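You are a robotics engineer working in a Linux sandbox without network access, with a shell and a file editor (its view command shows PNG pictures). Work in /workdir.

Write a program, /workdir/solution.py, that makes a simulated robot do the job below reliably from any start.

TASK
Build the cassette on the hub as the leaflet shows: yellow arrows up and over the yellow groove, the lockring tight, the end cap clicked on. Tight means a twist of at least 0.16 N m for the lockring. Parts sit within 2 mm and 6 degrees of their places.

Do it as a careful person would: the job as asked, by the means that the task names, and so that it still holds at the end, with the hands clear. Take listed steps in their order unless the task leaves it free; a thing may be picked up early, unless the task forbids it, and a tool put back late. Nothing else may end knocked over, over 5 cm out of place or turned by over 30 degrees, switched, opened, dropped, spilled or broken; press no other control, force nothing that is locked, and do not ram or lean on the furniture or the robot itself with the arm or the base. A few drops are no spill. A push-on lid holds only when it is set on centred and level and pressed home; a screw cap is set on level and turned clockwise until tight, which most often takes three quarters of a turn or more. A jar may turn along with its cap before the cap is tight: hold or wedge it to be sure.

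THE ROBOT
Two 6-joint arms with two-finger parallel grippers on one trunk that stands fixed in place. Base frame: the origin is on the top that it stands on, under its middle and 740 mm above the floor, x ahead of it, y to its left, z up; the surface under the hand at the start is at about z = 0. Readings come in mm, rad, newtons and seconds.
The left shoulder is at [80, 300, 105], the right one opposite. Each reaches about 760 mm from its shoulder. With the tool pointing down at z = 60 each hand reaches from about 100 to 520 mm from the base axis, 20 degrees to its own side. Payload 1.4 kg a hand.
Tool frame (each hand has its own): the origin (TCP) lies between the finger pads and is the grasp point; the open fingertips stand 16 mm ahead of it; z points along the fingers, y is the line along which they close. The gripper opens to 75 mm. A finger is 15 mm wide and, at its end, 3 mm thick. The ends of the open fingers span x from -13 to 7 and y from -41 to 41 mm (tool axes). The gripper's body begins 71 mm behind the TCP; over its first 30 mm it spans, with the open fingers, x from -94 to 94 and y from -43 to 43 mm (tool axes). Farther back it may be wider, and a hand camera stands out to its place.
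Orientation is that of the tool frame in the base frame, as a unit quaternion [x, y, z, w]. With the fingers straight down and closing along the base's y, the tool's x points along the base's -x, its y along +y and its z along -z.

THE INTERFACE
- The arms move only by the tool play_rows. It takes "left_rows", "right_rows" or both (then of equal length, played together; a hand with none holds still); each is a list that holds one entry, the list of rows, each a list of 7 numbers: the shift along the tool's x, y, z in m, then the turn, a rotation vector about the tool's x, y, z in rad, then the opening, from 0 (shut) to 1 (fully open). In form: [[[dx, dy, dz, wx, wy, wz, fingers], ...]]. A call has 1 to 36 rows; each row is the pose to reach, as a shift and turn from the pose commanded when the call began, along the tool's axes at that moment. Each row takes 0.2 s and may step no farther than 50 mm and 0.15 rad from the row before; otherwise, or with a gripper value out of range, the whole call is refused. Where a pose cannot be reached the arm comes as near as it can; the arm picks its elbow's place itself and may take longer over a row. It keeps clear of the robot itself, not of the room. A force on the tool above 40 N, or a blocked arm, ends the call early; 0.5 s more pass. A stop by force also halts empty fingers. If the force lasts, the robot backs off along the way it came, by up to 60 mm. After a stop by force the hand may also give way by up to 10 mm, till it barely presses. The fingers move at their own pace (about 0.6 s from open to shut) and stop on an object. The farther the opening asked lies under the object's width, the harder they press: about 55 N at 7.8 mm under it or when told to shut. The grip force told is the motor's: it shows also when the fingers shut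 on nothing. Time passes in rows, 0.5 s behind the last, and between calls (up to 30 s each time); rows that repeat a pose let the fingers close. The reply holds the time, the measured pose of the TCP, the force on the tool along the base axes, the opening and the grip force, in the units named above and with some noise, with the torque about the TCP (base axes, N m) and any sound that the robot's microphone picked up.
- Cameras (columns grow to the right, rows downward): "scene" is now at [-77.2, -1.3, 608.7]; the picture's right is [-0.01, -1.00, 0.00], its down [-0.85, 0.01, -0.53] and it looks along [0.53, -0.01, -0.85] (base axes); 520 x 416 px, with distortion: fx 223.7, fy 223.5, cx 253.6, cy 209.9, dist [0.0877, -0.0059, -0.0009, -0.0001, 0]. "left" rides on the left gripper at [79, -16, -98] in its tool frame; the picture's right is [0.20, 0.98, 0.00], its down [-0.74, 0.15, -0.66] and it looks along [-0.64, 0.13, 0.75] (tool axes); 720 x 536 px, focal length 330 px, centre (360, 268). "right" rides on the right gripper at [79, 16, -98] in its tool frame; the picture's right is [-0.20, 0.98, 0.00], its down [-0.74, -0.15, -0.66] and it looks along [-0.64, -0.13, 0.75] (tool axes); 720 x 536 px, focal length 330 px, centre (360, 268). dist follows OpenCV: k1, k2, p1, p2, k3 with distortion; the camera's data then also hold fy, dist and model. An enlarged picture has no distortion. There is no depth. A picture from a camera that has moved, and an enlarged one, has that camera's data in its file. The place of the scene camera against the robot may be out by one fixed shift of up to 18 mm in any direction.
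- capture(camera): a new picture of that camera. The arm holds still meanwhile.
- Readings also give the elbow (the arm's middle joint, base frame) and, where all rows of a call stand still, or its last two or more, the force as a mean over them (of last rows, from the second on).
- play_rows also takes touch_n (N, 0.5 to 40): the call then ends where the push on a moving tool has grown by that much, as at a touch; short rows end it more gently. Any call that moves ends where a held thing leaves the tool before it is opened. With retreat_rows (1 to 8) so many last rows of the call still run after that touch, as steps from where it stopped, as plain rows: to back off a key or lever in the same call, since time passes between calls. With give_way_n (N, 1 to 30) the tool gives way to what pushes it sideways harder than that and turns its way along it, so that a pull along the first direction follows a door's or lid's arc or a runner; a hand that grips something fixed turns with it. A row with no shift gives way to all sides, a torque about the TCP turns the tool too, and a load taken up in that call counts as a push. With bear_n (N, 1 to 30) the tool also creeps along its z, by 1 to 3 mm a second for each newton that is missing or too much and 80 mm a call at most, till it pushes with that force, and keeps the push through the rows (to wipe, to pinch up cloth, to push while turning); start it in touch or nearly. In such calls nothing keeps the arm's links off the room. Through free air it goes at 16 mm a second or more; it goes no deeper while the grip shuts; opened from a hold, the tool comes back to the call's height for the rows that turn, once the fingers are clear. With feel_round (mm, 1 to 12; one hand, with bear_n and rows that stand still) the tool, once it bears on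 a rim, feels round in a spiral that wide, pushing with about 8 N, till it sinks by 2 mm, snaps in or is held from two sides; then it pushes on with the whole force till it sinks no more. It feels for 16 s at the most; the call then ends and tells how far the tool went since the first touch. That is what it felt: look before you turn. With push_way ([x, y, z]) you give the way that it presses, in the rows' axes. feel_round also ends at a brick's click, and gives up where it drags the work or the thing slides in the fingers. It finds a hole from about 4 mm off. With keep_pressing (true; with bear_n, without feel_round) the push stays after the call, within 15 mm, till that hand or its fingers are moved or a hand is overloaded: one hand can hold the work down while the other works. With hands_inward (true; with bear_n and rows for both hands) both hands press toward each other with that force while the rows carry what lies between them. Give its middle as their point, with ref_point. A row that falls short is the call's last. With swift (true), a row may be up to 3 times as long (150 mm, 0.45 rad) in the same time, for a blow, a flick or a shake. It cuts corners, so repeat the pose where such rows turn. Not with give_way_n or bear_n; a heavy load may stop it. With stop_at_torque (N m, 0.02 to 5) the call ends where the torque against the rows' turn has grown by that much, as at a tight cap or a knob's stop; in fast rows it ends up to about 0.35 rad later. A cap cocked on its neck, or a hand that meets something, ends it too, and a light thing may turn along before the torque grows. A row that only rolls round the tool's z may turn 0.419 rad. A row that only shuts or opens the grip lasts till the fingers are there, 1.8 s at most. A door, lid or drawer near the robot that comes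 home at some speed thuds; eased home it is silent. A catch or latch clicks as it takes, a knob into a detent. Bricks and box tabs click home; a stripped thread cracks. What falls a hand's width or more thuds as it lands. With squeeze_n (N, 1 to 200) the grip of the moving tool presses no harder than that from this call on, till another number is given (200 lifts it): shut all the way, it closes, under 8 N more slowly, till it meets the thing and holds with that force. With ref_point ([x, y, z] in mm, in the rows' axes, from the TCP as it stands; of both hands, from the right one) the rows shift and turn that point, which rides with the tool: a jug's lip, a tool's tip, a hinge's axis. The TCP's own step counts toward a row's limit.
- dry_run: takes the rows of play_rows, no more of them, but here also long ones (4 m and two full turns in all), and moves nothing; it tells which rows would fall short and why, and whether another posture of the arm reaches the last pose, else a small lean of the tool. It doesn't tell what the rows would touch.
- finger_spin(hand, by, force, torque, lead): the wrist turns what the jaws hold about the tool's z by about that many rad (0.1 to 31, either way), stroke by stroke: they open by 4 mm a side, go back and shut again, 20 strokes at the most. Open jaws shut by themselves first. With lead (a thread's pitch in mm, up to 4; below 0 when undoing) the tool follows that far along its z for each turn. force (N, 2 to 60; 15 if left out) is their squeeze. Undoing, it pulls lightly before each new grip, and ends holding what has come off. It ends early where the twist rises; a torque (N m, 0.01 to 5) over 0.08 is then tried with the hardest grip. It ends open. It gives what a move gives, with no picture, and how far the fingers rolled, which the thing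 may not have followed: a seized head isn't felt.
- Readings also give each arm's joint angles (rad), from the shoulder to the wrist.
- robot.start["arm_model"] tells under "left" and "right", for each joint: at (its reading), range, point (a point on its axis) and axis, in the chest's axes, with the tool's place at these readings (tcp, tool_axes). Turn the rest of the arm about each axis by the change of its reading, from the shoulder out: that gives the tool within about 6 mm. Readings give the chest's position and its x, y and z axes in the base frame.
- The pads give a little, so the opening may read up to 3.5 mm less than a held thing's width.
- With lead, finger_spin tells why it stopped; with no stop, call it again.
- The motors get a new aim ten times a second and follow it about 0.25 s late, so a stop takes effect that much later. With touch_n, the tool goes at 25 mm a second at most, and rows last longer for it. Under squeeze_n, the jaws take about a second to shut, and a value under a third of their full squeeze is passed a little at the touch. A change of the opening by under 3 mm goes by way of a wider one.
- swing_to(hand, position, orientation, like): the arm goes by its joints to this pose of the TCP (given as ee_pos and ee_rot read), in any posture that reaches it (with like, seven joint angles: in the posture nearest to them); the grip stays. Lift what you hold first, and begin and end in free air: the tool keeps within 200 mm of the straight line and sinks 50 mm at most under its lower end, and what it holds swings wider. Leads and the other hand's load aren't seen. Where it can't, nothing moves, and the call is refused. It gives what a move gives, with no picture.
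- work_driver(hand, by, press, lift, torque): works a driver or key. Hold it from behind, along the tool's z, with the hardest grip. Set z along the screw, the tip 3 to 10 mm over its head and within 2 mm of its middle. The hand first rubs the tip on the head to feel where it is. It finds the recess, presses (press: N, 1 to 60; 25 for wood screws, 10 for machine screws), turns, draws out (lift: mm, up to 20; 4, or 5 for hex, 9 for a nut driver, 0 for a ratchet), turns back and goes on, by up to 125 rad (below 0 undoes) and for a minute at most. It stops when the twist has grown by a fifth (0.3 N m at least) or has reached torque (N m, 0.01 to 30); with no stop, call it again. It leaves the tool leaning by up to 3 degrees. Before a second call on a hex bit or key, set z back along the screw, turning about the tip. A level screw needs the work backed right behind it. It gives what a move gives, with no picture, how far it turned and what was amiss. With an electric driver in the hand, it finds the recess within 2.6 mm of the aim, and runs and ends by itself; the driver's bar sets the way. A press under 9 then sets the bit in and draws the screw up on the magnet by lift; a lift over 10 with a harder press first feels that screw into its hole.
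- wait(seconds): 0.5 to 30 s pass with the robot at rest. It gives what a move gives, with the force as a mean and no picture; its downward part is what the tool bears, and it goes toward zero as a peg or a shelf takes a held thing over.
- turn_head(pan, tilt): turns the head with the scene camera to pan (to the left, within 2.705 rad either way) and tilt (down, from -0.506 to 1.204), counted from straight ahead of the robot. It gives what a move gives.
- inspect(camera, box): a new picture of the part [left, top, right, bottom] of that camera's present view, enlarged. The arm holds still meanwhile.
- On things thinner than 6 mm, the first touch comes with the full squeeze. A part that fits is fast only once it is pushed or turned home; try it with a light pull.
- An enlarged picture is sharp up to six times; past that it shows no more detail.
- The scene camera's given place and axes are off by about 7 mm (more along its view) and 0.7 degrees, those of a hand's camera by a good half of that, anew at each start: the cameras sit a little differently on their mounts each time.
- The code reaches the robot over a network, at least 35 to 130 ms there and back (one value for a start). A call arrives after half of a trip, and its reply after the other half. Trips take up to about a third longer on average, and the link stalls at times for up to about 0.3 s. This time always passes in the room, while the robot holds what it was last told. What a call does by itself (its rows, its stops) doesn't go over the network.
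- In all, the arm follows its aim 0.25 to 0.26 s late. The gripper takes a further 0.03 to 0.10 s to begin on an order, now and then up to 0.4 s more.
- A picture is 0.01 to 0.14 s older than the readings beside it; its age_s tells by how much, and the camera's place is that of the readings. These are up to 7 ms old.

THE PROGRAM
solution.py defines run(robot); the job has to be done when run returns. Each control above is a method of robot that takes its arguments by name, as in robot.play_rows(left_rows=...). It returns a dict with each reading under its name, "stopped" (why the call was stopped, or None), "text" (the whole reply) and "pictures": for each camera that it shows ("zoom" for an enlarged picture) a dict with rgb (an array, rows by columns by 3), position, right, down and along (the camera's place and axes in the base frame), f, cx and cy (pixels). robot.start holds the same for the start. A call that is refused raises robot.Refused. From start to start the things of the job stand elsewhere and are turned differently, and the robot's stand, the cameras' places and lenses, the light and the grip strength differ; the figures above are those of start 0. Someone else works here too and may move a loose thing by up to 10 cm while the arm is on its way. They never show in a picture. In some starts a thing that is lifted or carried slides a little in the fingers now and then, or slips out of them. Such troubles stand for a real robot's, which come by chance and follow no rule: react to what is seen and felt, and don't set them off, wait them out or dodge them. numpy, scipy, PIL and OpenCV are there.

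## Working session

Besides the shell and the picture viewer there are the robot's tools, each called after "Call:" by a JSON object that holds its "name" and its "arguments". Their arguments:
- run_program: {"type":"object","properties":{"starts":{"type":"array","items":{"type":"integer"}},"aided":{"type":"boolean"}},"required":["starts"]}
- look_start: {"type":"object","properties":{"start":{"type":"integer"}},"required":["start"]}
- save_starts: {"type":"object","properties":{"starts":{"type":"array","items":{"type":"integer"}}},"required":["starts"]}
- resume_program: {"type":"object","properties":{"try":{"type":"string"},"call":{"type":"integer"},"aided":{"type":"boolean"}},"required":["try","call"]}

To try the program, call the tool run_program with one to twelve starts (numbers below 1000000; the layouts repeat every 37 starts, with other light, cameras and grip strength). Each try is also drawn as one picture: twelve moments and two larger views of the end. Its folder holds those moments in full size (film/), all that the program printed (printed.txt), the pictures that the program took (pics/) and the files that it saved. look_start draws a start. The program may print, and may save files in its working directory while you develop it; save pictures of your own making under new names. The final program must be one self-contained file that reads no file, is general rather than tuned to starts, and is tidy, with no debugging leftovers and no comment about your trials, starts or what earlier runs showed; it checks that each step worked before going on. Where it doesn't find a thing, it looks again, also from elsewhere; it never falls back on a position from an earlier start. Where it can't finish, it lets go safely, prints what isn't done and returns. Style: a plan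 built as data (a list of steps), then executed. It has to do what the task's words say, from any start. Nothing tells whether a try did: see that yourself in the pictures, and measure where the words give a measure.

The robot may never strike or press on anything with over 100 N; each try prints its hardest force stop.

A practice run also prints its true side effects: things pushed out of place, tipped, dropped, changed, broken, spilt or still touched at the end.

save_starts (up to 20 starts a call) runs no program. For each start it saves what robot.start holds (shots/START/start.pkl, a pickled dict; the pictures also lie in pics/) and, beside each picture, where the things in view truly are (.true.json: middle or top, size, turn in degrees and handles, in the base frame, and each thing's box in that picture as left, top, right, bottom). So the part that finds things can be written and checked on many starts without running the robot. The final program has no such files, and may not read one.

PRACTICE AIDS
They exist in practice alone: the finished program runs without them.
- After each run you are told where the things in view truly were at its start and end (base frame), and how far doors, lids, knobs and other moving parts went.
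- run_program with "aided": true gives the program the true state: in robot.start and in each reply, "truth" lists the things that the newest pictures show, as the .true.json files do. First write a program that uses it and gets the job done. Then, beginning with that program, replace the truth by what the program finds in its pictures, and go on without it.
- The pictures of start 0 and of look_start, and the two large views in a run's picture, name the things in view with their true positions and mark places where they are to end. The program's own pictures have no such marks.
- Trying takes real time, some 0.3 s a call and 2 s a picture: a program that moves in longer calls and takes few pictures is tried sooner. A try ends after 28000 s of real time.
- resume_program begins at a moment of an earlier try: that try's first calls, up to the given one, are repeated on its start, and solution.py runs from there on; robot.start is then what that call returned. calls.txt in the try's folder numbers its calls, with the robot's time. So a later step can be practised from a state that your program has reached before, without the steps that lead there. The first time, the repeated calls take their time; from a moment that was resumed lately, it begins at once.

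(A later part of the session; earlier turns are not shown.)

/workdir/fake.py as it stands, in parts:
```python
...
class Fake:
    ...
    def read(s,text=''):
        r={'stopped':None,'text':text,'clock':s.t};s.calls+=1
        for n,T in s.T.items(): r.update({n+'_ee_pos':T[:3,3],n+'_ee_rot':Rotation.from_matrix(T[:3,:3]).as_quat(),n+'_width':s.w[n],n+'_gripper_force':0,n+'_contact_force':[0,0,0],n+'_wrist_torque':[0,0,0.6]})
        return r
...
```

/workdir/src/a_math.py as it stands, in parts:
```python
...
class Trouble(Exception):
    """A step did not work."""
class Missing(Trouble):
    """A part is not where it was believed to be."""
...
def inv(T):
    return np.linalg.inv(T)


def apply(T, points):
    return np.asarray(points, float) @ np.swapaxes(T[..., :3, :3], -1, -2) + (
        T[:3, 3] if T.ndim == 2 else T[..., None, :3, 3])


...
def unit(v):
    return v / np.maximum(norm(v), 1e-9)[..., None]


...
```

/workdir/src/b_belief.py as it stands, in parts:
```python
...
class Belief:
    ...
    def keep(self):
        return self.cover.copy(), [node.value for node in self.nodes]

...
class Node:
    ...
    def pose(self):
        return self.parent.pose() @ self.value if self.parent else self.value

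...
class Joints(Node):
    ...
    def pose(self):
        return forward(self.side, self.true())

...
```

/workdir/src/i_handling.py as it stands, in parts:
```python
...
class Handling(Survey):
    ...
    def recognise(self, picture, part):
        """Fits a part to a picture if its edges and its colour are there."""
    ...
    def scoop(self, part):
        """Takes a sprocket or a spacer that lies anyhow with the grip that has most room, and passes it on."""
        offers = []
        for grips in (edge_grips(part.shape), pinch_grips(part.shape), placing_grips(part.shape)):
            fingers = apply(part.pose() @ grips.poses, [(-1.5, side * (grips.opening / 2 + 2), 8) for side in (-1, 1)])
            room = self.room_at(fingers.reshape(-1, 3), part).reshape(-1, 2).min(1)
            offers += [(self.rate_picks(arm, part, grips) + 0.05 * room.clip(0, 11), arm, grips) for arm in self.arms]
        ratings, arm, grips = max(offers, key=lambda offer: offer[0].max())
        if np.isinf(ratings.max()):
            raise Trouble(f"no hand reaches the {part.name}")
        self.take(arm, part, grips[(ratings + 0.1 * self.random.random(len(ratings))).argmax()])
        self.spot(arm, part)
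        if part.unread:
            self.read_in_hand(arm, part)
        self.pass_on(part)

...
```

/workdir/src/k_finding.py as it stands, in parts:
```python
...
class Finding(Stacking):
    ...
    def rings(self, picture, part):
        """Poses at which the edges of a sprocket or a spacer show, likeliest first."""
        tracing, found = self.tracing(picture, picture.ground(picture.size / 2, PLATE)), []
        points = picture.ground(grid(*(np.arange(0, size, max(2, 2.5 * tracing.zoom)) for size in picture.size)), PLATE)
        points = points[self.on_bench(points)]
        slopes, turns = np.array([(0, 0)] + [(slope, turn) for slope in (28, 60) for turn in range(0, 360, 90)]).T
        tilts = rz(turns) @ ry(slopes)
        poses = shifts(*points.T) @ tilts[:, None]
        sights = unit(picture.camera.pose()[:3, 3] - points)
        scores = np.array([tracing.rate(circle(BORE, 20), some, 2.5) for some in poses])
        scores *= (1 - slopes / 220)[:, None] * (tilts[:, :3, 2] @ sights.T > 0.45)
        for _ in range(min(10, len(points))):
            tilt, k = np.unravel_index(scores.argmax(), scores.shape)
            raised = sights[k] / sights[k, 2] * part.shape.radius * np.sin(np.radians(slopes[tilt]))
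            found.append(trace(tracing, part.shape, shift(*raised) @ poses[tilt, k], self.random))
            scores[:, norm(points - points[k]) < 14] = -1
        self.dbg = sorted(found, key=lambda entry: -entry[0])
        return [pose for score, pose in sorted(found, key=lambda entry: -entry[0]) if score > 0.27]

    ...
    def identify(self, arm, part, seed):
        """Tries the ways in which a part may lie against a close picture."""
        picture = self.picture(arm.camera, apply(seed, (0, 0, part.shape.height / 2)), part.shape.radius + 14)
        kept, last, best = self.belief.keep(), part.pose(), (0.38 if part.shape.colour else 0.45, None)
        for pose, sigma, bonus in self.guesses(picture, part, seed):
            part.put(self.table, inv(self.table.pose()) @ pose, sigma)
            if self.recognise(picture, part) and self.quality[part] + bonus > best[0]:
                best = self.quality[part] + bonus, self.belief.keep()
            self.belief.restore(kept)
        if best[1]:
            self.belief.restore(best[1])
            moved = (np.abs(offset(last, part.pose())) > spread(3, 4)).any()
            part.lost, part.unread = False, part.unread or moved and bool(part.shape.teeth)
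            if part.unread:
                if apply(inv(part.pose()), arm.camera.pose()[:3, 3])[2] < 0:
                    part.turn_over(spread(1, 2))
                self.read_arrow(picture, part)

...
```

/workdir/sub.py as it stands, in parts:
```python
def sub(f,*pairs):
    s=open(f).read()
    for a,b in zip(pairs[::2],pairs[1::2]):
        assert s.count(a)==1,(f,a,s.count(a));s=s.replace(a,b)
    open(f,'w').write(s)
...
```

```bash
cd /workdir; grep -n -A12 "^class Trouble" src/a_math.py; sed -n 1,30p src/a_math.py; cat sm.py
```

```text
12:class Trouble(Exception):
13-    """A step did not work."""
14-
15-
16-class Missing(Trouble):
17-    """A part is not where it was believed to be."""
18-
19-    def __init__(self, part):
20-        super().__init__(f"the {part.name} is not where it was")
21-        self.part = part
22-
23-
24-# ------------------------------------------------------------------------------------ geometry
"""Builds a cassette on a hub with two soft, roughly calibrated arms.

One Kalman filter holds the errors of the arms and cameras and the places of all things. Every
picture is matched against the outlines of those things and corrects the filter. The job is the
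list PLAN at the end of this file. Lengths are in mm, poses are 4 x 4 matrices in the base frame.
"""
import cv2
import numpy as np
from scipy.spatial.transform import Rotation


class Trouble(Exception):
    """A step did not work."""


class Missing(Trouble):
    """A part is not where it was believed to be."""

    def __init__(self, part):
        super().__init__(f"the {part.name} is not where it was")
        self.part = part


# ------------------------------------------------------------------------------------ geometry

def frame(position=(0, 0, 0), turn=(0, 0, 0)):
    T = np.eye(4)
    T[:3, :3] = Rotation.from_rotvec(turn).as_matrix()
    T[:3, 3] = position
    return T
import sys,re,glob
# one line per part: time, handovers, first dG, thread attempts, seated quality
for d in sorted(glob.glob('runs/%s*'%sys.argv[1])):
    print(d)
    for b in open(d+'/dev.txt').read().split('===== ')[1:]:
        L=b.split('\n');t=[float(x) for x in re.findall(r' t ([\d.]+)\n',b)] or [0]
        w=[l for l in L if 'WATCH' in l];th=b.split('>> thread')[1].split('>> let_down')[0] if '>> thread' in b else ''
        ld=b.split('>> let_down')[1].split('>> seated')[0] if '>> let_down' in b else ''
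        z=[re.findall(r'\[([^\]]*)\]\s*$',l)[0].split()[2] for l in (th+ld).split('\n') if re.search(r'play . (6|24) ',l) and l.count('[')>2]
        zl=[re.findall(r'\[([^\]]*)\]\s*$',l)[0].split()[2] for l in ld.split('\n') if 'play' in l and l.count('[')>2]
        se=b.split('>> seated',1)[1] if '>> seated' in b else ''
        print(' ',L[0].ljust(3),'t%d+%d'%(t[0],t[-1]-t[0]),''.join(x[0] for x in re.findall(r'>> (?:take|hand_over|bring) (\w+)',b)),'dG',np_ if (np_:=' '.join('%.1f'%float(x) for x in re.findall(r'dG \[([^\]]*)',w[0])[0].split()) if w else '') else '','z',' '.join(z[:7]),'|',' '.join(zl),'|',' '.join(re.findall(r'(?:OK|REJECTED) .{3,9} q([\d.]+ d[\d./]+)',se)[:4]),re.findall(r'<< seated (\w)',se),'REJ%d'%b.count('REJECTED') if 'REJECTED' in b else '',*[l[:90] for l in L if 'TROUBLE' in l or 'STOPPED' in l or 'text:' in l][:3])
```

```bash
cd /workdir; python - <<'EOF'
exec(open('sub.py').read())
sub('src/a_math.py','''    """A part is not where it was believed to be."""

    def __init__(self, part):
        super().__init__(f"the {part.name} is not where it was")''','''    """A part has to be looked for again."""

    def __init__(self, part, why="is not where it was"):
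        super().__init__(f"the {part.name} {why}")''')
s=open('src/i_handling.py').read().replace('raise Trouble(f"no hand reaches the {part.name}")','raise Missing(part, "is out of reach")');open('src/i_handling.py','w').write(s)
sub('src/k_finding.py','''self.dbg = sorted(found, key=lambda entry: -entry[0])
        ''','','''            if self.recognise(picture, part) and self.quality[part] + bonus > best[0]:
                best = self.quality[part] + bonus, self.belief.keep()
''','''            if self.recognise(picture, part) and self.quality[part] + bonus > best[0]:
                if part.shape.colour or abs(unit(apply(inv(part.pose()), arm.camera.pose()[:3, 3]))[2]) > 0.35:
                    best = self.quality[part] + bonus, self.belief.keep()
''')
EOF
python build.py devlog.py; python -c "import solution"; timeout 500 python f1.py 3 | tail -5
```

```text
0 -350 ('stand_clear',) sim 873 calls 361 pics 249 real 48
```

Call:
{"name": "run_program", "arguments": {"starts": [47,51,67,44,59,53]}}

```text
start 47: the program ran to its end; ended at 1303 s after 832 calls; force stops 0; side effects: none; picture: runs/027_start47/film.png
truly, at the start (base frame, mm): twenty-five tooth sprocket middle [387.0, 243.0, 61.0], turned 90.0 degrees; cassette spacer middle [256.0, -210.0, 25.0], turned -90.0 degrees; twenty-three tooth sprocket middle [388.0, 128.0, 57.0], turned 90.0 degrees; cassette spacer middle [256.0, -350.0, 25.0], turned -90.0 degrees; twenty-one tooth sprocket middle [333.0, 128.0, 53.0], turned 90.0 degrees; cassette spacer middle [328.0, -140.0, 25.0], turned -90.0 degrees; nineteen tooth sprocket middle [278.0, 243.0, 49.0], turned 90.0 degrees; cassette spacer middle [328.0, -280.0, 25.0], turned -90.0 degrees; seventeen tooth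 sprocket middle [333.0, 243.0, 44.0], turned 90.0 degrees; cassette spacer middle [400.0, -140.0, 25.0], turned -90.0 degrees; fifteen tooth sprocket middle [278.0, 128.0, 40.0], turned 90.0 degrees; cassette spacer middle [400.0, -280.0, 25.0], turned -90.0 degrees; fourteen tooth sprocket middle [328.0, -210.0, 25.0], turned -122.0 degrees; cassette spacer middle [400.0, -350.0, 25.0], turned -90.0 degrees; thirteen tooth sprocket middle [256.0, -140.0, 25.0], turned -99.0 degrees; twelve tooth sprocket middle [328.0, -350.0, 26.0], turned -76.0 degrees
truly, at the end (base frame, mm): twenty-five tooth sprocket middle [348.0, -30.0, 107.0], turned -90.0 degrees; twenty-three tooth sprocket middle [348.0, -30.0, 111.0], turned -90.0 degrees; twenty-one tooth sprocket middle [348.0, -30.0, 115.0], turned -91.0 degrees; nineteen tooth sprocket middle [348.0, -30.0, 119.0], turned -90.0 degrees; seventeen tooth sprocket middle [348.0, -30.0, 123.0], turned -90.0 degrees; fifteen tooth sprocket middle [348.0, -30.0, 127.0], turned -90.0 degrees; fourteen tooth sprocket middle [348.0, -30.0, 130.0], turned -90.0 degrees; thirteen tooth sprocket middle [348.0, -30.0, 134.0], turned -90.0 degrees; twelve tooth sprocket middle [348.0, -30.0, 137.0], turned -90.0 degrees; eleven tooth sprocket middle [348.0, -30.0, 141.0], turned -90.0 degrees; lockring middle [348.0, -30.0, 145.0], turned -112.0 degrees; axle end cap middle [435.0, 219.0, 9.0], turned 88.0 degrees; hex driver middle [418.0, 397.0, 76.0], turned -90.0 degrees; dust shield middle [276.0, 426.0, 21.0], turned -90.0 degrees; dust shield middle [276.0, 388.0, 21.0], turned -90.0 degrees; dust shield middle [276.0, 464.0, 21.0], turned -90.0 degrees
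818 click_on the end cap is out of reach thread_on/pick_up/stand_up
821 click_on the end cap is out of reach thread_on/pick_up/stand_up
824 click_on the end cap is out of reach thread_on/pick_up/stand_up
827 click_on the end cap is out of reach thread_on/pick_up/stand_up
830 click_on the end cap is out of reach thread_on/pick_up/stand_up
Not done: click_on end cap; stand_clear
real 2592 clock 1303.3

start 51: the program ran to its end; ended at 1406 s after 887 calls; force stops 0; side effects: none; picture: runs/027_start51/film.png
truly, at the start (base frame, mm): twenty-five tooth sprocket middle [387.0, 243.0, 61.0], turned 90.0 degrees; cassette spacer middle [256.0, -210.0, 25.0], turned -90.0 degrees; twenty-three tooth sprocket middle [388.0, 128.0, 57.0], turned 90.0 degrees; cassette spacer middle [256.0, -350.0, 25.0], turned -90.0 degrees; twenty-one tooth sprocket middle [333.0, 128.0, 53.0], turned 90.0 degrees; cassette spacer middle [328.0, -140.0, 25.0], turned -90.0 degrees; nineteen tooth sprocket middle [278.0, 243.0, 49.0], turned 90.0 degrees; cassette spacer middle [328.0, -280.0, 25.0], turned -90.0 degrees; seventeen tooth sprocket middle [333.0, 243.0, 44.0], turned 90.0 degrees; cassette spacer middle [400.0, -140.0, 25.0], turned -90.0 degrees; fifteen tooth sprocket middle [278.0, 128.0, 40.0], turned 90.0 degrees; cassette spacer middle [400.0, -280.0, 25.0], turned -90.0 degrees; fourteen tooth sprocket middle [328.0, -210.0, 25.0], turned -122.0 degrees; cassette spacer middle [400.0, -350.0, 25.0], turned -90.0 degrees; thirteen tooth sprocket middle [256.0, -140.0, 25.0], turned -99.0 degrees; twelve tooth sprocket middle [328.0, -350.0, 26.0], turned -76.0 degrees
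truly, at the end (base frame, mm): twenty-five tooth sprocket middle [348.0, -30.0, 107.0], turned -90.0 degrees; twenty-three tooth sprocket middle [348.0, -30.0, 111.0], turned -90.0 degrees; twenty-one tooth sprocket middle [348.0, -30.0, 115.0], turned -90.0 degrees; nineteen tooth sprocket middle [348.0, -30.0, 119.0], turned -90.0 degrees; seventeen tooth sprocket middle [348.0, -30.0, 123.0], turned -90.0 degrees; fifteen tooth sprocket middle [348.0, -30.0, 126.0], turned -90.0 degrees; fourteen tooth sprocket middle [348.0, -30.0, 130.0], turned -90.0 degrees; thirteen tooth sprocket middle [348.0, -30.0, 134.0], turned -90.0 degrees; twelve tooth sprocket middle [348.0, -30.0, 137.0], turned -90.0 degrees; eleven tooth sprocket middle [348.0, -30.0, 141.0], turned -90.0 degrees; lockring middle [348.0, -30.0, 145.0], turned 46.0 degrees; axle end cap middle [348.0, -30.0, 153.0], turned -99.0 degrees; hex driver middle [418.0, 397.0, 76.0], turned -90.0 degrees; dust shield middle [276.0, 388.0, 21.0], turned -90.0 degrees; dust shield middle [276.0, 426.0, 21.0], turned -90.0 degrees; pulley bush middle [310.0, 405.0, 23.0], turned -90.0 degrees
The cassette is built.
real 2716 clock 1406.2

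start 67: the program ran to its end; ended at 1429 s after 1004 calls; force stops 0; side effects: none; picture: runs/027_start67/film.png
truly, at the start (base frame, mm): twenty-five tooth sprocket middle [387.0, 243.0, 61.0], turned 90.0 degrees; cassette spacer middle [256.0, -210.0, 25.0], turned -90.0 degrees; twenty-three tooth sprocket middle [388.0, 128.0, 57.0], turned 90.0 degrees; cassette spacer middle [256.0, -350.0, 25.0], turned -90.0 degrees; twenty-one tooth sprocket middle [333.0, 128.0, 53.0], turned 90.0 degrees; cassette spacer middle [328.0, -140.0, 25.0], turned -90.0 degrees; nineteen tooth sprocket middle [278.0, 243.0, 49.0], turned 90.0 degrees; cassette spacer middle [328.0, -280.0, 25.0], turned -90.0 degrees; seventeen tooth sprocket middle [333.0, 243.0, 44.0], turned 90.0 degrees; cassette spacer middle [400.0, -140.0, 25.0], turned -90.0 degrees; fifteen tooth sprocket middle [278.0, 128.0, 40.0], turned 90.0 degrees; cassette spacer middle [400.0, -280.0, 25.0], turned -90.0 degrees; fourteen tooth sprocket middle [328.0, -210.0, 25.0], turned -122.0 degrees; cassette spacer middle [400.0, -350.0, 25.0], turned -90.0 degrees; thirteen tooth sprocket middle [256.0, -140.0, 25.0], turned -99.0 degrees; twelve tooth sprocket middle [328.0, -350.0, 26.0], turned -76.0 degrees
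truly, at the end (base frame, mm): twenty-five tooth sprocket middle [348.0, -30.0, 107.0], turned -90.0 degrees; twenty-three tooth sprocket middle [348.0, -30.0, 111.0], turned -90.0 degrees; twenty-one tooth sprocket middle [348.0, -30.0, 115.0], turned -90.0 degrees; nineteen tooth sprocket middle [348.0, -30.0, 119.0], turned -90.0 degrees; seventeen tooth sprocket middle [348.0, -30.0, 123.0], turned -90.0 degrees; fifteen tooth sprocket middle [348.0, -30.0, 126.0], turned -91.0 degrees; fourteen tooth sprocket middle [348.0, -30.0, 130.0], turned -91.0 degrees; thirteen tooth sprocket middle [348.0, -30.0, 134.0], turned -89.0 degrees; twelve tooth sprocket middle [348.0, -30.0, 137.0], turned -89.0 degrees; eleven tooth sprocket middle [348.0, -30.0, 141.0], turned -89.0 degrees; lockring middle [348.0, -30.0, 145.0], turned -122.0 degrees; axle end cap middle [348.0, -30.0, 153.0], turned 8.0 degrees; hex driver middle [418.0, 397.0, 76.0], turned -90.0 degrees; dust shield middle [276.0, 426.0, 21.0], turned -90.0 degrees; dust shield middle [276.0, 388.0, 21.0], turned -90.0 degrees; pulley bush middle [310.0, 405.0, 23.0], turned -90.0 degrees
The cassette is built.
real 2770 clock 1429.0

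start 44: the program ran to its end; ended at 1632 s after 1139 calls; force stops 0; side effects: none; picture: runs/027_start44/film.png
truly, at the start (base frame, mm): twenty-five tooth sprocket middle [337.0, -107.0, 61.0], turned 90.0 degrees; cassette spacer middle [206.0, -560.0, 25.0], turned -90.0 degrees; twenty-three tooth sprocket middle [338.0, -222.0, 57.0], turned 90.0 degrees; cassette spacer middle [206.0, -700.0, 25.0], turned -90.0 degrees; twenty-one tooth sprocket middle [283.0, -222.0, 53.0], turned 90.0 degrees; nineteen tooth sprocket middle [228.0, -107.0, 49.0], turned 90.0 degrees; cassette spacer middle [278.0, -630.0, 25.0], turned -90.0 degrees; seventeen tooth sprocket middle [283.0, -107.0, 44.0], turned 90.0 degrees; cassette spacer middle [350.0, -490.0, 25.0], turned -90.0 degrees; fifteen tooth sprocket middle [228.0, -222.0, 40.0], turned 90.0 degrees; cassette spacer middle [350.0, -630.0, 25.0], turned -90.0 degrees; fourteen tooth sprocket middle [278.0, -560.0, 25.0], turned -122.0 degrees; cassette spacer middle [350.0, -700.0, 25.0], turned -90.0 degrees; thirteen tooth sprocket middle [206.0, -490.0, 25.0], turned -99.0 degrees; twelve tooth sprocket middle [278.0, -700.0, 26.0], turned -76.0 degrees; eleven tooth sprocket middle [206.0, -630.0, 26.0], turned -53.0 degrees
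truly, at the end (base frame, mm): twenty-five tooth sprocket middle [298.0, -380.0, 107.0], turned -91.0 degrees; twenty-three tooth sprocket middle [298.0, -380.0, 111.0], turned -91.0 degrees; twenty-one tooth sprocket middle [298.0, -380.0, 115.0], turned -91.0 degrees; nineteen tooth sprocket middle [298.0, -380.0, 119.0], turned -91.0 degrees; seventeen tooth sprocket middle [298.0, -380.0, 123.0], turned -90.0 degrees; fifteen tooth sprocket middle [298.0, -380.0, 126.0], turned -90.0 degrees; fourteen tooth sprocket middle [298.0, -380.0, 130.0], turned -90.0 degrees; thirteen tooth sprocket middle [298.0, -380.0, 134.0], turned -90.0 degrees; twelve tooth sprocket middle [298.0, -380.0, 137.0], turned -90.0 degrees; eleven tooth sprocket middle [298.0, -380.0, 141.0], turned -90.0 degrees; lockring middle [298.0, -380.0, 145.0], turned -72.0 degrees; axle end cap middle [298.0, -380.0, 153.0], turned 73.0 degrees; inner cage plate middle [343.0, 465.0, 22.0], turned -90.0 degrees; leaflet middle [545.0, -403.0, 133.0], turned -90.0 degrees; dust shield middle [226.0, 152.0, 21.0], turned -90.0 degrees; pulley bush middle [260.0, 135.0, 23.0], turned -90.0 degrees
76 clear_away the end cap is not where it was stand_up/take/grasp
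The cassette is built.
real 3289 clock 1632.0

start 59: the program ran to its end; ended at 1444 s after 950 calls; force stops 0; side effects: none; picture: runs/027_start59/film.png
truly, at the start (base frame, mm): twenty-five tooth sprocket middle [287.0, -107.0, 61.0], turned 90.0 degrees; cassette spacer middle [156.0, -560.0, 25.0], turned -90.0 degrees; twenty-three tooth sprocket middle [288.0, -222.0, 57.0], turned 90.0 degrees; cassette spacer middle [156.0, -700.0, 25.0], turned -90.0 degrees; twenty-one tooth sprocket middle [233.0, -222.0, 53.0], turned 90.0 degrees; cassette spacer middle [228.0, -490.0, 25.0], turned -90.0 degrees; nineteen tooth sprocket middle [178.0, -107.0, 49.0], turned 90.0 degrees; cassette spacer middle [228.0, -630.0, 25.0], turned -90.0 degrees; seventeen tooth sprocket middle [233.0, -107.0, 44.0], turned 90.0 degrees; cassette spacer middle [300.0, -490.0, 25.0], turned -90.0 degrees; fifteen tooth sprocket middle [178.0, -222.0, 40.0], turned 90.0 degrees; cassette spacer middle [300.0, -630.0, 25.0], turned -90.0 degrees; fourteen tooth sprocket middle [228.0, -560.0, 25.0], turned -122.0 degrees; cassette spacer middle [300.0, -700.0, 25.0], turned -90.0 degrees; thirteen tooth sprocket middle [156.0, -490.0, 25.0], turned -99.0 degrees; twelve tooth sprocket middle [228.0, -700.0, 26.0], turned -76.0 degrees
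truly, at the end (base frame, mm): twenty-five tooth sprocket middle [248.0, -380.0, 107.0], turned -90.0 degrees; twenty-three tooth sprocket middle [248.0, -380.0, 111.0], turned -90.0 degrees; twenty-one tooth sprocket middle [248.0, -380.0, 115.0], turned -90.0 degrees; nineteen tooth sprocket middle [248.0, -380.0, 119.0], turned -90.0 degrees; seventeen tooth sprocket middle [248.0, -380.0, 123.0], turned -90.0 degrees; fifteen tooth sprocket middle [248.0, -380.0, 126.0], turned -90.0 degrees; fourteen tooth sprocket middle [248.0, -380.0, 130.0], turned -90.0 degrees; thirteen tooth sprocket middle [248.0, -380.0, 134.0], turned -90.0 degrees; twelve tooth sprocket middle [248.0, -380.0, 137.0], turned -90.0 degrees; eleven tooth sprocket middle [248.0, -380.0, 141.0], turned -90.0 degrees; lockring middle [248.0, -380.0, 145.0], turned 153.0 degrees; axle end cap middle [248.0, -380.0, 153.0], turned 121.0 degrees; inner cage plate middle [293.0, 465.0, 22.0], turned -90.0 degrees; leaflet middle [510.0, -345.0, 133.0], turned -91.0 degrees; leaflet middle [532.0, 280.0, 133.0], turned -90.0 degrees; pulley bolt middle [316.0, 150.0, 22.0], turned -90.0 degrees
529 mount the 14-tooth sprocket is not where it was thread_on/bring/go/travel/follow/play/play
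The cassette is built.
real 2825 clock 1444.3

start 53: the program ran to its end; ended at 1297 s after 894 calls; force stops 0; side effects: none; picture: runs/027_start53/film.png
truly, at the start (base frame, mm): twenty-five tooth sprocket middle [387.0, 243.0, 61.0], turned 90.0 degrees; cassette spacer middle [256.0, -210.0, 25.0], turned -90.0 degrees; twenty-three tooth sprocket middle [388.0, 128.0, 57.0], turned 90.0 degrees; cassette spacer middle [256.0, -350.0, 25.0], turned -90.0 degrees; twenty-one tooth sprocket middle [333.0, 128.0, 53.0], turned 90.0 degrees; cassette spacer middle [328.0, -140.0, 25.0], turned -90.0 degrees; nineteen tooth sprocket middle [278.0, 243.0, 49.0], turned 90.0 degrees; cassette spacer middle [328.0, -280.0, 25.0], turned -90.0 degrees; seventeen tooth sprocket middle [333.0, 243.0, 44.0], turned 90.0 degrees; cassette spacer middle [400.0, -140.0, 25.0], turned -90.0 degrees; fifteen tooth sprocket middle [278.0, 128.0, 40.0], turned 90.0 degrees; cassette spacer middle [400.0, -280.0, 25.0], turned -90.0 degrees; fourteen tooth sprocket middle [328.0, -210.0, 25.0], turned -122.0 degrees; cassette spacer middle [400.0, -350.0, 25.0], turned -90.0 degrees; thirteen tooth sprocket middle [255.0, -140.0, 25.0], turned -96.0 degrees; twelve tooth sprocket middle [328.0, -350.0, 26.0], turned -76.0 degrees
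truly, at the end (base frame, mm): twenty-five tooth sprocket middle [348.0, -30.0, 107.0], turned -90.0 degrees; twenty-three tooth sprocket middle [348.0, -30.0, 111.0], turned -90.0 degrees; twenty-one tooth sprocket middle [348.0, -30.0, 115.0], turned -90.0 degrees; nineteen tooth sprocket middle [348.0, -30.0, 119.0], turned -90.0 degrees; seventeen tooth sprocket middle [348.0, -30.0, 123.0], turned -90.0 degrees; fifteen tooth sprocket middle [348.0, -30.0, 126.0], turned -90.0 degrees; fourteen tooth sprocket middle [348.0, -30.0, 130.0], turned -90.0 degrees; thirteen tooth sprocket middle [348.0, -30.0, 134.0], turned -90.0 degrees; twelve tooth sprocket middle [348.0, -30.0, 137.0], turned -90.0 degrees; eleven tooth sprocket middle [348.0, -30.0, 141.0], turned -90.0 degrees; lockring middle [348.0, -30.0, 145.0], turned -72.0 degrees; axle end cap middle [348.0, -30.0, 153.0], turned -36.0 degrees; hex driver middle [418.0, 397.0, 76.0], turned -90.0 degrees; dust shield middle [276.0, 426.0, 21.0], turned -90.0 degrees; dust shield middle [276.0, 388.0, 21.0], turned -90.0 degrees; dust shield middle [276.0, 464.0, 21.0], turned -90.0 degrees
The cassette is built.
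real 2590 clock 1297.4
```

```bash
cd /workdir; cp -r src old/src_027; python sm.py 027 | cut -c1-210
```

```text
runs/027_start44
  open_view t 0 t0+0  dG  z  |  |  [] 
  find_fixtures t 23.4 t23+0  dG  z  |  |  [] 
  calibrate t 26.8 t26+0  dG  z  |  |  [] 
  clear_away lockring t 77.9 t77+5  dG  z  |  |  [] REJ22
  clear_away end cap t 83.0 t83+77 rr dG  z  |  |  [] REJ36 76 TROUBLE clear_away the end cap is not where it was ['stand_up', 'take', 'grasp']
  read_arrows 14 13 12 11 t 174.6 t174+13  dG  z  |  |  [] 
  read_arrows 25 23 21 19 17 15 t 187.6 t187+7  dG  z  |  |  [] 
  mount 25 t 195.4 t195+95 l22l dG 0.9 1.4 -0.0 -0.2 -0.0 -0.4 z -14.97 | -35.45 | 0.64 d0.4/0.4 ['T'] 
  mount s1 t 290.5 t290+41 rr dG -0.3 0.0 -0.4 0.5 0.7 -0.0 z -8.04 -31.96 | -31.96 | 0.44 d0.6/0.2 ['T'] 
  mount 23 t 332.4 t332+97 l22l dG 1.0 0.8 -0.0 -0.3 -0.1 -0.2 z -18.56 | -22.37 | 0.61 d0.2/0.2 ['T'] 
  mount s2 t 430.3 t430+45 rr dG 0.5 -0.2 -1.1 0.2 0.2 -0.0 z -5.34 -27.67 | -27.67 | 0.51 d0.3/0.1 ['T'] 
  mount 21 t 475.5 t475+74 r2l dG -0.2 1.8 0.1 0.1 -0.1 -0.1 z -24.51 | -24.92 | 0.52 d0.2/0.2 ['T'] 
  mount s3 t 549.7 t549+35 rr dG -0.6 0.2 -0.1 0.5 0.4 -0.0 z -3.24 -5.98 | -22.14 | 0.52 d0.3/0.2 ['T'] 
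  mount 19 t 584.7 t584+70 r1l dG 0.1 0.5 0.2 0.1 -0.1 -0.1 z -23.09 |  | 0.62 d0.3/0.2 ['T'] 
  mount s4 t 655.0 t655+37 rr dG -0.6 0.2 -0.2 0.5 0.3 0.0 z -0.67 -8. | -19.09 | 0.48 d0.6/0.3 ['T'] 
  mount 17 t 692.3 t692+71 r1l dG -0.3 1.1 0.0 -0.0 -0.0 -0.1 z -11.72 | -19.09 | 0.62 d0.2/0.2 ['T']  458   text: left hand out of reach, approached as far as the arm can: row 1 (row 1: the ar
  mount s5 t 763.4 t763+40 rr dG -0.6 0.1 -0.2 0.2 0.4 -0.0 z -4.11 -6.48 | -14.37 | 0.48 d0.4/0.1 ['T'] 
  mount 15 t 803.4 t803+72 r1l dG -0.6 1.6 0.2 0.3 -0.1 -0.2 z -15.13 | -15.62 | 0.59 d0.3/0.4 ['T'] 
  mount s6 t 876.1 t876+33 rr dG -1.1 0.6 0.6 0.4 0.4 0.0 z -5.81 | -9.47 | 0.43 d0.4/0.3 ['T'] 
  mount 14 t 909.1 t909+35 rr dG -1.4 0.2 -0.3 0.1 0.3 0.2 z -5.07 | -11.06 | 0.52 d0.2/0.3 ['T'] 
  mount s7 t 944.8 t944+41 rr dG 0.1 -0.2 -0.5 0.5 0.2 0.0 z -6.4 | -8.02 | 0.54 d0.3/0.2 ['T'] 
  mount 13 t 986.0 t986+45 rr dG -0.0 -0.2 -0.2 0.8 -0.4 -0.6 z -1.35 -1.1 -5.79 | -7.14 | 0.53 d0.3/0.3 ['T'] 
  mount 12 t 1031.0 t1031+40 rr dG -0.3 0.1 -0.1 0.1 0.1 3.5 z -0.96 -0.98 -6.02 |  | 0.44 d0.4/0.5 ['T'] 
  mount 11 t 1071.6 t1071+40 rr dG 0.1 -0.1 0.2 0.8 -0.2 -1.7 z -0.42 -3. |  | 0.44 d0.3/0.4 ['T'] 
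  screw_on lockring t 1112.4 t1112+441 rr dG -0.1 -0.2 0.1 0.1 -0.1 -0.0 z -0.95 |  |  []  878 STOPPED play_rows stopped in row 28 (right hand): the torque grew by the amount asked; 878   text: stopped in row 2
  click_on end cap t 1573.9 t1573+38 rr dG 0.6 -0.3 0.3 -0.0 0.3 0.0 z 6.86 |  |  []  1132   text: heard: snap
  stand_clear t 1622.0 t1622+0  dG  z  |  |  [] 
runs/027_start47
  open_view t 0 t0+0  dG  z  |  |  [] 
  find_fixtures t 23.1 t23+0  dG  z  |  |  [] 
  calibrate t 25.9 t25+0  dG  z  |  |  [] REJ1
  clear_away lockring t 75.9 t75+29 r dG  z  |  |  [] REJ18
  clear_away end cap t 119.1 t119+8  dG  z  |  |  [] REJ18
  read_arrows 14 13 12 11 t 127.2 t127+12  dG  z  |  |  [] 
  read_arrows 25 23 21 19 17 15 t 139.6 t139+7  dG  z  |  |  [] 
  mount 25 t 147.2 t147+45 ll dG -0.1 0.5 -0.2 0.0 0.2 -0.3 z -9.13 | -36.13 | 0.63 d0.4/0.1 ['T'] 
  mount s1 t 192.7 t192+43 rr dG -1.2 -0.7 -0.1 -0.2 0.4 0.0 z -6.43 | -29.87 | 0.50 d0.4/0.1 ['T'] 
  mount 23 t 235.7 t235+100 l22l dG -0.8 -1.5 -0.1 0.1 0.1 3.3 z -12.89 | -29.18 | 0.61 d0.4/0.3 ['T']  151 STOPPED play_rows stopped in row 9 (right hand): the held thing left the tool; the com 151   text: sto
  mount s2 t 335.8 t335+48 rr dG -1.3 -0.8 0.1 -0.1 0.4 0.0 z -4.31 -26.56 | -26.56 | 0.47 d0.4/0.1 ['T'] 
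  mount 21 t 384.5 t384+50 ll dG 0.1 0.8 0.1 0.0 -0.0 -0.1 z -15.48 | -25.92 | 0.63 d0.3/0.2 ['T'] 
  mount s3 t 434.9 t434+39 rr dG -0.9 -0.6 -0.9 -0.3 0.4 0.0 z -4.29 -24.31 | -24.31 | 0.49 d0.4/0.2 ['T'] 
  mount 19 t 474.1 t474+47 ll dG -0.8 0.3 -0.1 -0.0 -0.1 -0.1 z -15.04 | -22.43 | 0.64 d0.4/0.3 ['T'] 
  mount s4 t 521.2 t521+40 rr dG -0.8 -0.6 -0.3 -0.1 0.5 -0.0 z -6.81 | -18.87 | 0.50 d0.6/0.2 ['T'] 
  mount 17 t 561.3 t561+41 ll dG -0.5 1.2 -0.1 -0.0 -0.0 0.0 z -12.25 | -18.46 | 0.65 d0.1/0.4 ['T'] 
  mount s5 t 602.3 t602+39 rr dG -0.7 -0.4 0.2 -0.2 0.4 -0.0 z -8.61 | -15.68 | 0.40 d0.6/0.3 ['T'] 
  mount 15 t 641.8 t641+50 ll dG 0.6 0.7 -0.2 -0.0 -0.0 -0.1 z -13.85 | -14.09 | 0.63 d0.5/0.2 ['T'] 
  mount s6 t 691.9 t691+37 rr dG -0.4 -0.3 -0.5 -0.1 0.4 0.0 z -7.61 | -11.58 | 0.47 d0.4/0.2 ['T'] 
  mount 14 t 729.5 t729+43 rr dG -0.5 -0.5 -0.1 0.3 0.3 0.2 z -3.26 -6.36 | -11.61 | 0.46 d0.3/0.3 ['T'] 
  mount s7 t 772.8 t772+35 rr dG -0.8 -0.5 -0.2 -0.1 0.3 0.0 z -4.03 -6.63 |  | 0.56 d0.3/0.2 ['T'] 
  mount 13 t 807.8 t807+35 rr dG -0.3 -0.3 -0.1 0.4 0.3 1.2 z -1.48 -7.27 |  | 0.51 d0.1/0.2 ['T'] 
  mount 12 t 843.2 t843+48 rr dG 0.0 -0.0 -0.1 0.1 0.3 -0.1 z -0.38 -0.73 -0.91 -6.32 |  | 0.52 d0.3/0.2 ['T'] 
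  mount 11 t 892.1 t892+30 rr dG -0.7 -0.5 -0.8 -0.5 0.1 0.0 z -2.65 |  | 0.45 d0.2/0.4 ['T'] 
  screw_on lockring t 922.1 t922+309 rr dG -0.0 -0.6 -0.0 0.2 -0.1 -0.0 z -0.84 |  |  []  772 STOPPED play_rows stopped in row 15 (right hand): the torque grew by the amount asked; 772   text: stopped in row 15
  click_on end cap t 1247.2 t1247+36  dG  z  |  |  [] REJ77 818 TROUBLE click_on the end cap is out of reach ['thread_on', 'pick_up', 'stand_up'] 821 TROUBLE click_on the end cap is out of reach ['thread_on', '
  stand_clear t 1284.1 t1284+0  dG  z  |  |  [] 
runs/027_start51
  open_view t 0 t0+0  dG  z  |  |  [] 
  find_fixtures t 23.7 t23+0  dG  z  |  |  [] 
  calibrate t 26.5 t26+0  dG  z  |  |  [] 
  clear_away lockring t 75.2 t75+37 l dG  z  |  |  [] REJ21
  clear_away end cap t 129.5 t129+57 re dG  z  |  |  [] REJ23
  read_arrows 14 13 12 11 t 203.4 t203+13  dG  z  |  |  [] REJ1
  read_arrows 25 23 21 19 17 15 t 216.4 t216+16  dG  z  |  |  [] 
  mount 25 t 233.2 t233+56 ll dG -1.2 2.9 -0.2 -0.1 0.2 -0.6 z -1.39 -16.63 -35.74 | -35.74 | 0.64 d0.2/0.3 ['T'] 
  mount s1 t 289.7 t289+49 rr dG -1.1 -0.4 -0.3 -0.0 0.5 0.0 z -7.08 | -31.73 | 0.54 d0.6/0.1 ['T'] 
  mount 23 t 339.4 t339+83 l2r dG -1.0 -1.2 0.0 0.1 -0.0 -0.3 z -1.85 -11.19 | -28.61 | 0.53 d0.8/0.5 ['T'] 
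  mount s2 t 422.8 t422+38 rr dG -0.7 -0.3 -1.6 0.1 0.7 0.0 z -4.98 -27.94 | -27.94 | 0.46 d0.4/0.3 ['T'] 
  mount 21 t 461.0 t461+56 ll dG -8.2 1.3 -0.0 -0.0 0.1 0.8 z -12.67 | -26.94 | 0.49 d0.3/0.2 ['T'] 
  mount s3 t 517.2 t517+44 rr dG -0.7 -0.3 -0.7 -0.1 0.5 0.0 z -4.05 | -23.99 | 0.42 d0.3/0.3 ['T'] 
  mount 19 t 561.3 t561+59 ll dG -2.9 3.2 -0.2 0.0 -0.3 -2.1 z -1.8 -21.25 | -21.79 | 0.58 d0.2/0.3 ['T'] 
  mount s4 t 620.9 t620+37 rr dG -0.8 -0.3 -0.8 -0.2 0.7 0.0 z -6.4 | -19.14 | 0.46 d0.4/0.3 ['T'] 
  mount 17 t 658.3 t658+40 ll dG -1.0 0.7 -0.0 -0.2 -0.2 2.1 z -11.66 | -17.71 | 0.63 d0.3/0.2 ['T'] 
  mount s5 t 699.2 t699+44 rr dG -0.7 -0.2 -0.3 0.1 0.5 0.0 z -3.84 | -14.75 | 0.47 d0.2/0.3 ['T'] 
  mount 15 t 743.8 t743+46 ll dG -1.5 2.0 -0.2 0.4 -0.2 -2.0 z -9.61 | -14.91 | 0.61 d0.4/0.1 ['T'] 
  mount s6 t 790.0 t790+44 rr dG -1.0 -0.4 -0.4 -0.1 0.7 -0.0 z -5.51 | -12.2 | 0.45 d0.4/0.3 ['T'] 
  mount 14 t 834.4 t834+39 rr dG -0.4 -0.5 -0.4 0.2 0.2 0.0 z -2.46 -7.71 | -10.38 | 0.53 d0.3/0.1 ['T'] 
  mount s7 t 873.6 t873+34 rr dG -6.6 -2.4 -0.2 1.9 0.3 -0.0 z -4.79 | -6.13 | 0.50 d0.5/0.0 ['T'] REJ1
  mount 13 t 907.9 t907+37 rr dG -0.4 -0.3 -0.0 0.7 0.5 0.1 z -1.94 -5.22 |  | 0.50 d0.3/0.3 ['T'] 
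  mount 12 t 945.6 t945+40 rr dG -0.1 -0.1 -0.6 0.2 0.3 -0.6 z -6.42 |  | 0.49 d0.5/0.2 ['T'] 
  mount 11 t 986.5 t986+33 rr dG -0.4 -0.3 -0.9 0.1 0.1 -0.2 z -2.28 |  | 0.51 d0.4/0.5 ['T'] 
  screw_on lockring t 1020.4 t1020+322 rr dG -0.1 -0.8 -0.6 -0.1 0.1 0.0 z -0.38 |  |  []  776 STOPPED play_rows stopped in row 30 (right hand): the torque grew by the amount asked; 776   text: stopped in row 3
  click_on end cap t 1359.5 t1359+28 rr dG 0.2 0.3 0.2 0.1 0.0 -0.0 z 8.27 |  |  []  880   text: heard: snap
  stand_clear t 1397.6 t1397+0  dG  z  |  |  [] 
runs/027_start53
  open_view t 0 t0+0  dG  z  |  |  [] 
  find_fixtures t 23.1 t23+0  dG  z  |  |  [] 
  calibrate t 25.7 t25+0  dG  z  |  |  [] REJ1
  clear_away lockring t 74.8 t74+5  dG  z  |  |  [] REJ23
  clear_away end cap t 79.9 t79+16  dG  z  |  |  [] REJ18
  read_arrows 14 13 12 11 t 96.6 t96+19  dG  z  |  |  [] 
  read_arrows 25 23 21 19 17 15 t 116.0 t116+9  dG  z  |  |  [] 
  mount 25 t 125.3 t125+49 ll dG -0.7 0.7 0.1 -0.4 0.1 0.1 z -12.16 | -36.17 | 0.62 d0.2/0.2 ['T'] 
  mount s1 t 174.9 t174+47 rr dG -0.8 -0.4 0.1 -2.9 -0.8 0.0 z -3.76 | -29.61 | 0.41 d0.5/0.4 ['T'] 
  mount 23 t 222.0 t222+74 l2r dG 3.0 -2.2 0.2 0.2 -0.1 3.1 z -8.58 -29.53 | -29.53 | 0.54 d0.4/0.6 ['T'] 
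  mount s2 t 296.7 t296+43 rr dG -1.0 -0.4 -0.1 -0.1 0.7 0.0 z -6.06 -26.62 | -26.62 | 0.38 d0.0/0.0 0.50 d0.9/0.2 ['F', 'T'] REJ1
  mount 21 t 339.9 t339+45 ll dG -0.6 0.9 -0.1 -0.3 0.1 -0.1 z -12.9 | -25.25 | 0.63 d0.4/0.2 ['T'] 
  mount s3 t 385.5 t385+45 rr dG -0.5 -0.2 -0.2 -0.1 0.5 0.0 z -1.88 -9.11 | -24.31 | 0.44 d0.4/0.3 ['T'] 
  mount 19 t 431.4 t431+57 ll dG -0.8 1.1 0.1 -0.3 0.2 -0.3 z -1.2 -21. | -21.91 | 0.50 d0.3/0.3 ['T'] 
  mount s4 t 488.5 t488+38 rr dG -0.6 -0.3 -0.1 -0.1 0.7 0.0 z -6.92 | -20.19 | 0.48 d0.3/0.3 ['T'] 
  mount 17 t 526.5 t526+43 ll dG -0.7 1.5 0.2 -0.2 -0.4 -0.3 z -8.07 | -17.74 | 0.65 d0.3/0.1 ['T'] 
  mount s5 t 570.2 t570+47 rr dG -1.0 -0.4 -0.1 -0.2 0.4 0.0 z -2.44 -7.03 | -14.87 | 0.52 d0.9/0.2 ['T'] 
  mount 15 t 617.4 t617+45 ll dG -0.1 1.6 0.1 -0.2 0.0 -0.1 z -14.27 | -14.31 | 0.62 d0.6/0.2 ['T'] 
  mount s6 t 662.8 t662+42 rr dG -3.8 -1.6 0.6 0.1 0.2 -0.0 z -5.36 | -9.66 | 0.44 d0.4/0.0 ['T'] 
  mount 14 t 704.9 t704+34 rr dG -0.9 -0.8 -0.3 0.7 0.5 -0.0 z -0.88 -8.51 | -9.24 | 0.49 d0.3/0.2 ['T'] 
  mount s7 t 739.3 t739+32 rr dG -0.6 -0.3 -0.2 0.1 0.3 0.0 z -4.62 | -7.58 | 0.44 d0.5/0.1 ['T'] 
  mount 13 t 771.4 t771+26 rr dG -1.5 -0.4 -0.3 -0.5 0.0 0.1 z -5.89 |  | 0.50 d0.1/0.2 ['T'] 
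  mount 12 t 798.3 t798+32 rr dG -0.6 -0.4 -0.4 0.3 0.3 1.6 z -4.96 | -6.71 | 0.50 d0.1/0.3 ['T'] 
  mount 11 t 830.3 t830+34 rr dG -1.4 -0.4 0.2 0.3 0.4 0.1 z -2.33 |  | 0.45 d0.3/0.2 ['T'] 
  screw_on lockring t 864.6 t864+366 rr dG -0.0 -0.2 0.3 -0.0 0.1 0.0 z -1.08 |  |  []  716 STOPPED play_rows stopped in row 27 (right hand): the torque grew by the amount asked; 716   text: stopped in row 27 (
  click_on end cap t 1247.4 t1247+32 rr dG 0.6 0.3 0.6 -0.1 0.1 -0.0 z 5.22 |  |  []  887   text: heard: snap
  stand_clear t 1289.0 t1289+0  dG  z  |  |  [] 
runs/027_start59
  open_view t 0 t0+0  dG  z  |  |  [] 
  find_fixtures t 23.0 t23+0  dG  z  |  |  [] 
  calibrate t 26.6 t26+0  dG  z  |  |  [] 
  clear_away lockring t 82.6 t82+25 r dG  z  |  |  [] REJ18
  clear_away end cap t 120.0 t120+26 r dG  z  |  |  [] REJ21
  read_arrows 14 13 12 11 t 163.2 t163+7  dG  z  |  |  [] 
  read_arrows 25 23 21 19 17 15 t 170.9 t170+10  dG  z  |  |  [] 
  mount 25 t 180.9 t180+66 r2l dG -0.5 0.7 -0.1 -0.1 -0.0 -0.3 z -16.95 | -35.48 | 0.67 d0.2/0.2 ['T'] 
  mount s1 t 247.6 t247+36 rr dG -0.5 0.1 -0.3 0.2 0.4 0.0 z -5.8 | -31.16 | 0.45 d0.4/0.4 ['T'] 
  mount 23 t 284.1 t284+83 r2l dG -1.0 0.5 -0.0 -0.1 0.0 0.2 z -27.22 | -26.97 | 0.53 d0.2/0.3 ['T'] 
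  mount s2 t 368.0 t368+35 rr dG 0.0 -0.0 -0.3 0.2 0.3 0.0 z -6.4 -27.44 | -27.44 | 0.49 d0.3/0.3 ['T'] 
  mount 21 t 403.8 t403+67 r2l dG 0.3 1.3 0.1 -0.2 -0.1 -0.4 z -26.03 |  | 0.65 d0.2/0.1 ['T'] 
  mount s3 t 471.6 t471+31 rr dG -0.2 -0.0 -1.5 0.3 0.5 -0.0 z -6.75 | -23.8 | 0.51 d0.1/0.3 ['T'] 
  mount 19 t 502.8 t502+65 r1l dG -0.0 1.2 0.1 0.0 0.2 -0.2 z -22.87 |  | 0.63 d0.4/0.3 ['T'] 
  mount s4 t 568.5 t568+42 rr dG -0.2 0.1 -0.1 0.3 0.6 -0.0 z -4.07 -6.28 | -17.91 | 0.43 d0.4/0.1 ['T'] 
  mount 17 t 611.2 t611+63 r1l dG -0.0 1.7 -0.3 0.0 -0.3 -0.1 z -19.51 |  | 0.64 d0.3/0.2 ['T'] 
  mount s5 t 675.0 t675+35 rr dG -0.4 0.0 -0.1 0.3 0.5 0.0 z -5.63 | -16.94 | 0.46 d0.4/0.1 ['T'] 
  mount 15 t 710.1 t710+66 r1l dG -1.0 1.4 0.1 0.1 0.0 -0.4 z -15.97 |  | 0.61 d0.4/0.2 ['T'] 
  mount s6 t 776.4 t776+38 rr dG -0.3 0.0 0.1 0.2 0.6 -0.0 z -3.67 -7.79 | -11.09 | 0.50 d0.5/0.2 ['T'] 
  mount 14 t 815.1 t815+88 rrrr dG -0.4 -0.1 0.3 1.2 0.5 0.3 z -4.46 | -9.83 | 0.55 d0.5/0.4 ['T'] REJ1 529 STOPPED play_rows stopped in row 11 (right hand): the held thing left the tool; the co 529   text: sto
  mount s7 t 903.2 t903+40 rr dG -0.9 0.2 1.5 0.4 0.5 -0.0 z -4.33 | -9.29 | 0.46 d0.3/0.2 ['T'] 
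  mount 13 t 944.1 t944+39 rr dG -0.1 -0.1 -0.2 0.5 0.1 0.2 z -1.21 -5.87 |  | 0.57 d0.1/0.3 ['T'] 
  mount 12 t 983.9 t983+48 rr dG -0.2 -0.0 1.0 0.3 -0.1 -0.8 z -0.92 -1.04 -6.52 |  | 0.50 d0.2/0.3 ['T'] 
  mount 11 t 1032.0 t1032+42 rr dG 0.4 -0.4 0.5 0.3 0.0 0.1 z -0.84 | -0.66 | 0.19 d0.0/0.0 0.30 d0.0/0.0 0.48 d0.1/0.2 0.37 d0.7/0.1 ['F', 'F', 'F', 'T'] REJ3
  screw_on lockring t 1074.6 t1074+297 rr dG -1.2 -0.5 0.8 1.0 0.8 -0.0 z -1.58 |  |  []  868 STOPPED play_rows stopped in row 7 (right hand): the torque grew by the amount asked;  868   text: stopped in row 7 
  click_on end cap t 1387.3 t1387+35 rr dG 0.3 -0.1 0.0 -0.1 -0.0 0.0 z 8.15 |  |  []  943   text: heard: snap
  stand_clear t 1434.6 t1434+0  dG  z  |  |  [] 
runs/027_start67
  open_view t 0 t0+0  dG  z  |  |  [] 
  find_fixtures t 23.1 t23+0  dG  z  |  |  [] 
  calibrate t 25.7 t25+0  dG  z  |  |  [] REJ1
  clear_away lockring t 73.2 t73+5  dG  z  |  |  [] REJ19
  clear_away end cap t 78.3 t78+51 l dG  z  |  |  [] REJ19
  read_arrows 14 13 12 11 t 142.5 t142+9  dG  z  |  |  [] 
  read_arrows 25 23 21 19 17 15 t 151.5 t151+5  dG  z  |  |  [] 
  mount 25 t 156.8 t156+43 ll dG -0.3 1.1 -0.2 0.0 0.0 -0.2 z -12.36 | -35.27 | 0.67 d0.5/0.2 ['T'] 
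  mount s1 t 199.9 t199+45 rr dG -0.9 -1.1 1.0 -0.3 0.8 0.0 z -6.01 | -29.34 | 0.48 d0.4/0.1 ['T'] 
  mount 23 t 245.3 t245+72 l2r dG 0.9 0.5 -0.1 0.2 -0.1 0.1 z -4.53 -16.03 | -27.76 | 0.61 d0.2/0.4 ['T'] 
  mount s2 t 318.1 t318+37 rr dG 0.1 -0.1 0.3 -0.1 0.3 0.0 z -5.24 -25.88 | -25.88 | 0.49 d0.5/0.1 ['T'] 
  mount 21 t 355.7 t355+45 ll dG 1.6 2.5 -0.2 0.2 -0.3 -0.1 z -15.56 | -24.84 | 0.61 d0.4/0.4 ['T'] 
  mount s3 t 401.4 t401+41 rr dG 0.2 0.0 -0.1 0.1 0.2 0.0 z -4.96 | -22.55 | 0.44 d0.4/0.1 ['T'] 
  mount 19 t 443.2 t443+46 ll dG -0.8 -0.1 0.0 0.1 -0.1 0.1 z -12.87 | -22.75 | 0.63 d0.1/0.3 ['T'] 
  mount s4 t 489.2 t489+37 rr dG -0.8 -0.7 -0.1 -0.3 0.3 0.0 z -6.4 | -18.35 | 0.45 d0.3/0.3 ['T'] 
  mount 17 t 526.8 t526+40 ll dG -0.8 0.3 -0.1 0.1 -0.3 -0.1 z -10.21 | -18.11 | 0.64 d0.2/0.1 ['T'] 
  mount s5 t 567.2 t567+41 rr dG -0.9 -0.8 0.8 -0.2 0.3 0.0 z -4.94 | -15.01 | 0.47 d0.4/0.3 ['T'] 
  mount 15 t 608.7 t608+40 ll dG -0.5 0.4 -0.1 0.3 -0.3 0.0 z -14.68 | -14.9 | 0.64 d0.1/0.1 ['T'] 
  mount s6 t 648.7 t648+35 rr dG -0.5 -0.5 -0.0 0.2 0.9 -0.0 z -4.49 | -10.04 | 0.48 d0.2/0.2 ['T'] 
  mount 14 t 683.7 t683+37 rr dG -1.0 -1.0 0.1 0.6 0.6 0.4 z -2.05 -6.65 | -10.43 | 0.55 d0.1/0.1 ['T'] 
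  mount s7 t 720.9 t720+29 rr dG -0.6 -0.8 0.7 -0.2 0.4 0.0 z -5.28 | -5.38 | 0.51 d0.4/0.1 ['T'] 
  mount 13 t 749.9 t749+30 rr dG -0.4 -0.6 -0.4 0.5 0.5 -0.2 z -6.14 | -6.03 | 0.54 d0.2/0.2 ['T'] 
  mount 12 t 780.5 t780+28 rr dG -0.0 -0.4 -0.2 -0.2 -0.1 0.0 z -5.46 |  | 0.54 d0.3/0.4 ['T'] 
  mount 11 t 809.1 t809+28 rr dG -0.9 -0.7 -0.6 -0.1 0.1 0.3 z -2.87 |  | 0.54 d0.3/0.5 ['T'] 
  screw_on lockring t 837.4 t837+524 rr dG -0.2 -0.6 -0.0 0.0 0.1 0.0 z -0.16 |  |  []  723 STOPPED play_rows stopped in row 14 (right hand): the torque grew by the amount asked; 723   text: stopped in row 14 (
  click_on end cap t 1383.8 t1383+27 rr dG 0.8 0.4 1.1 -0.2 -0.1 0.0 z 5.03 |  |  []  997   text: heard: snap
  stand_clear t 1420.6 t1420+0  dG  z  |  |  [] 
```

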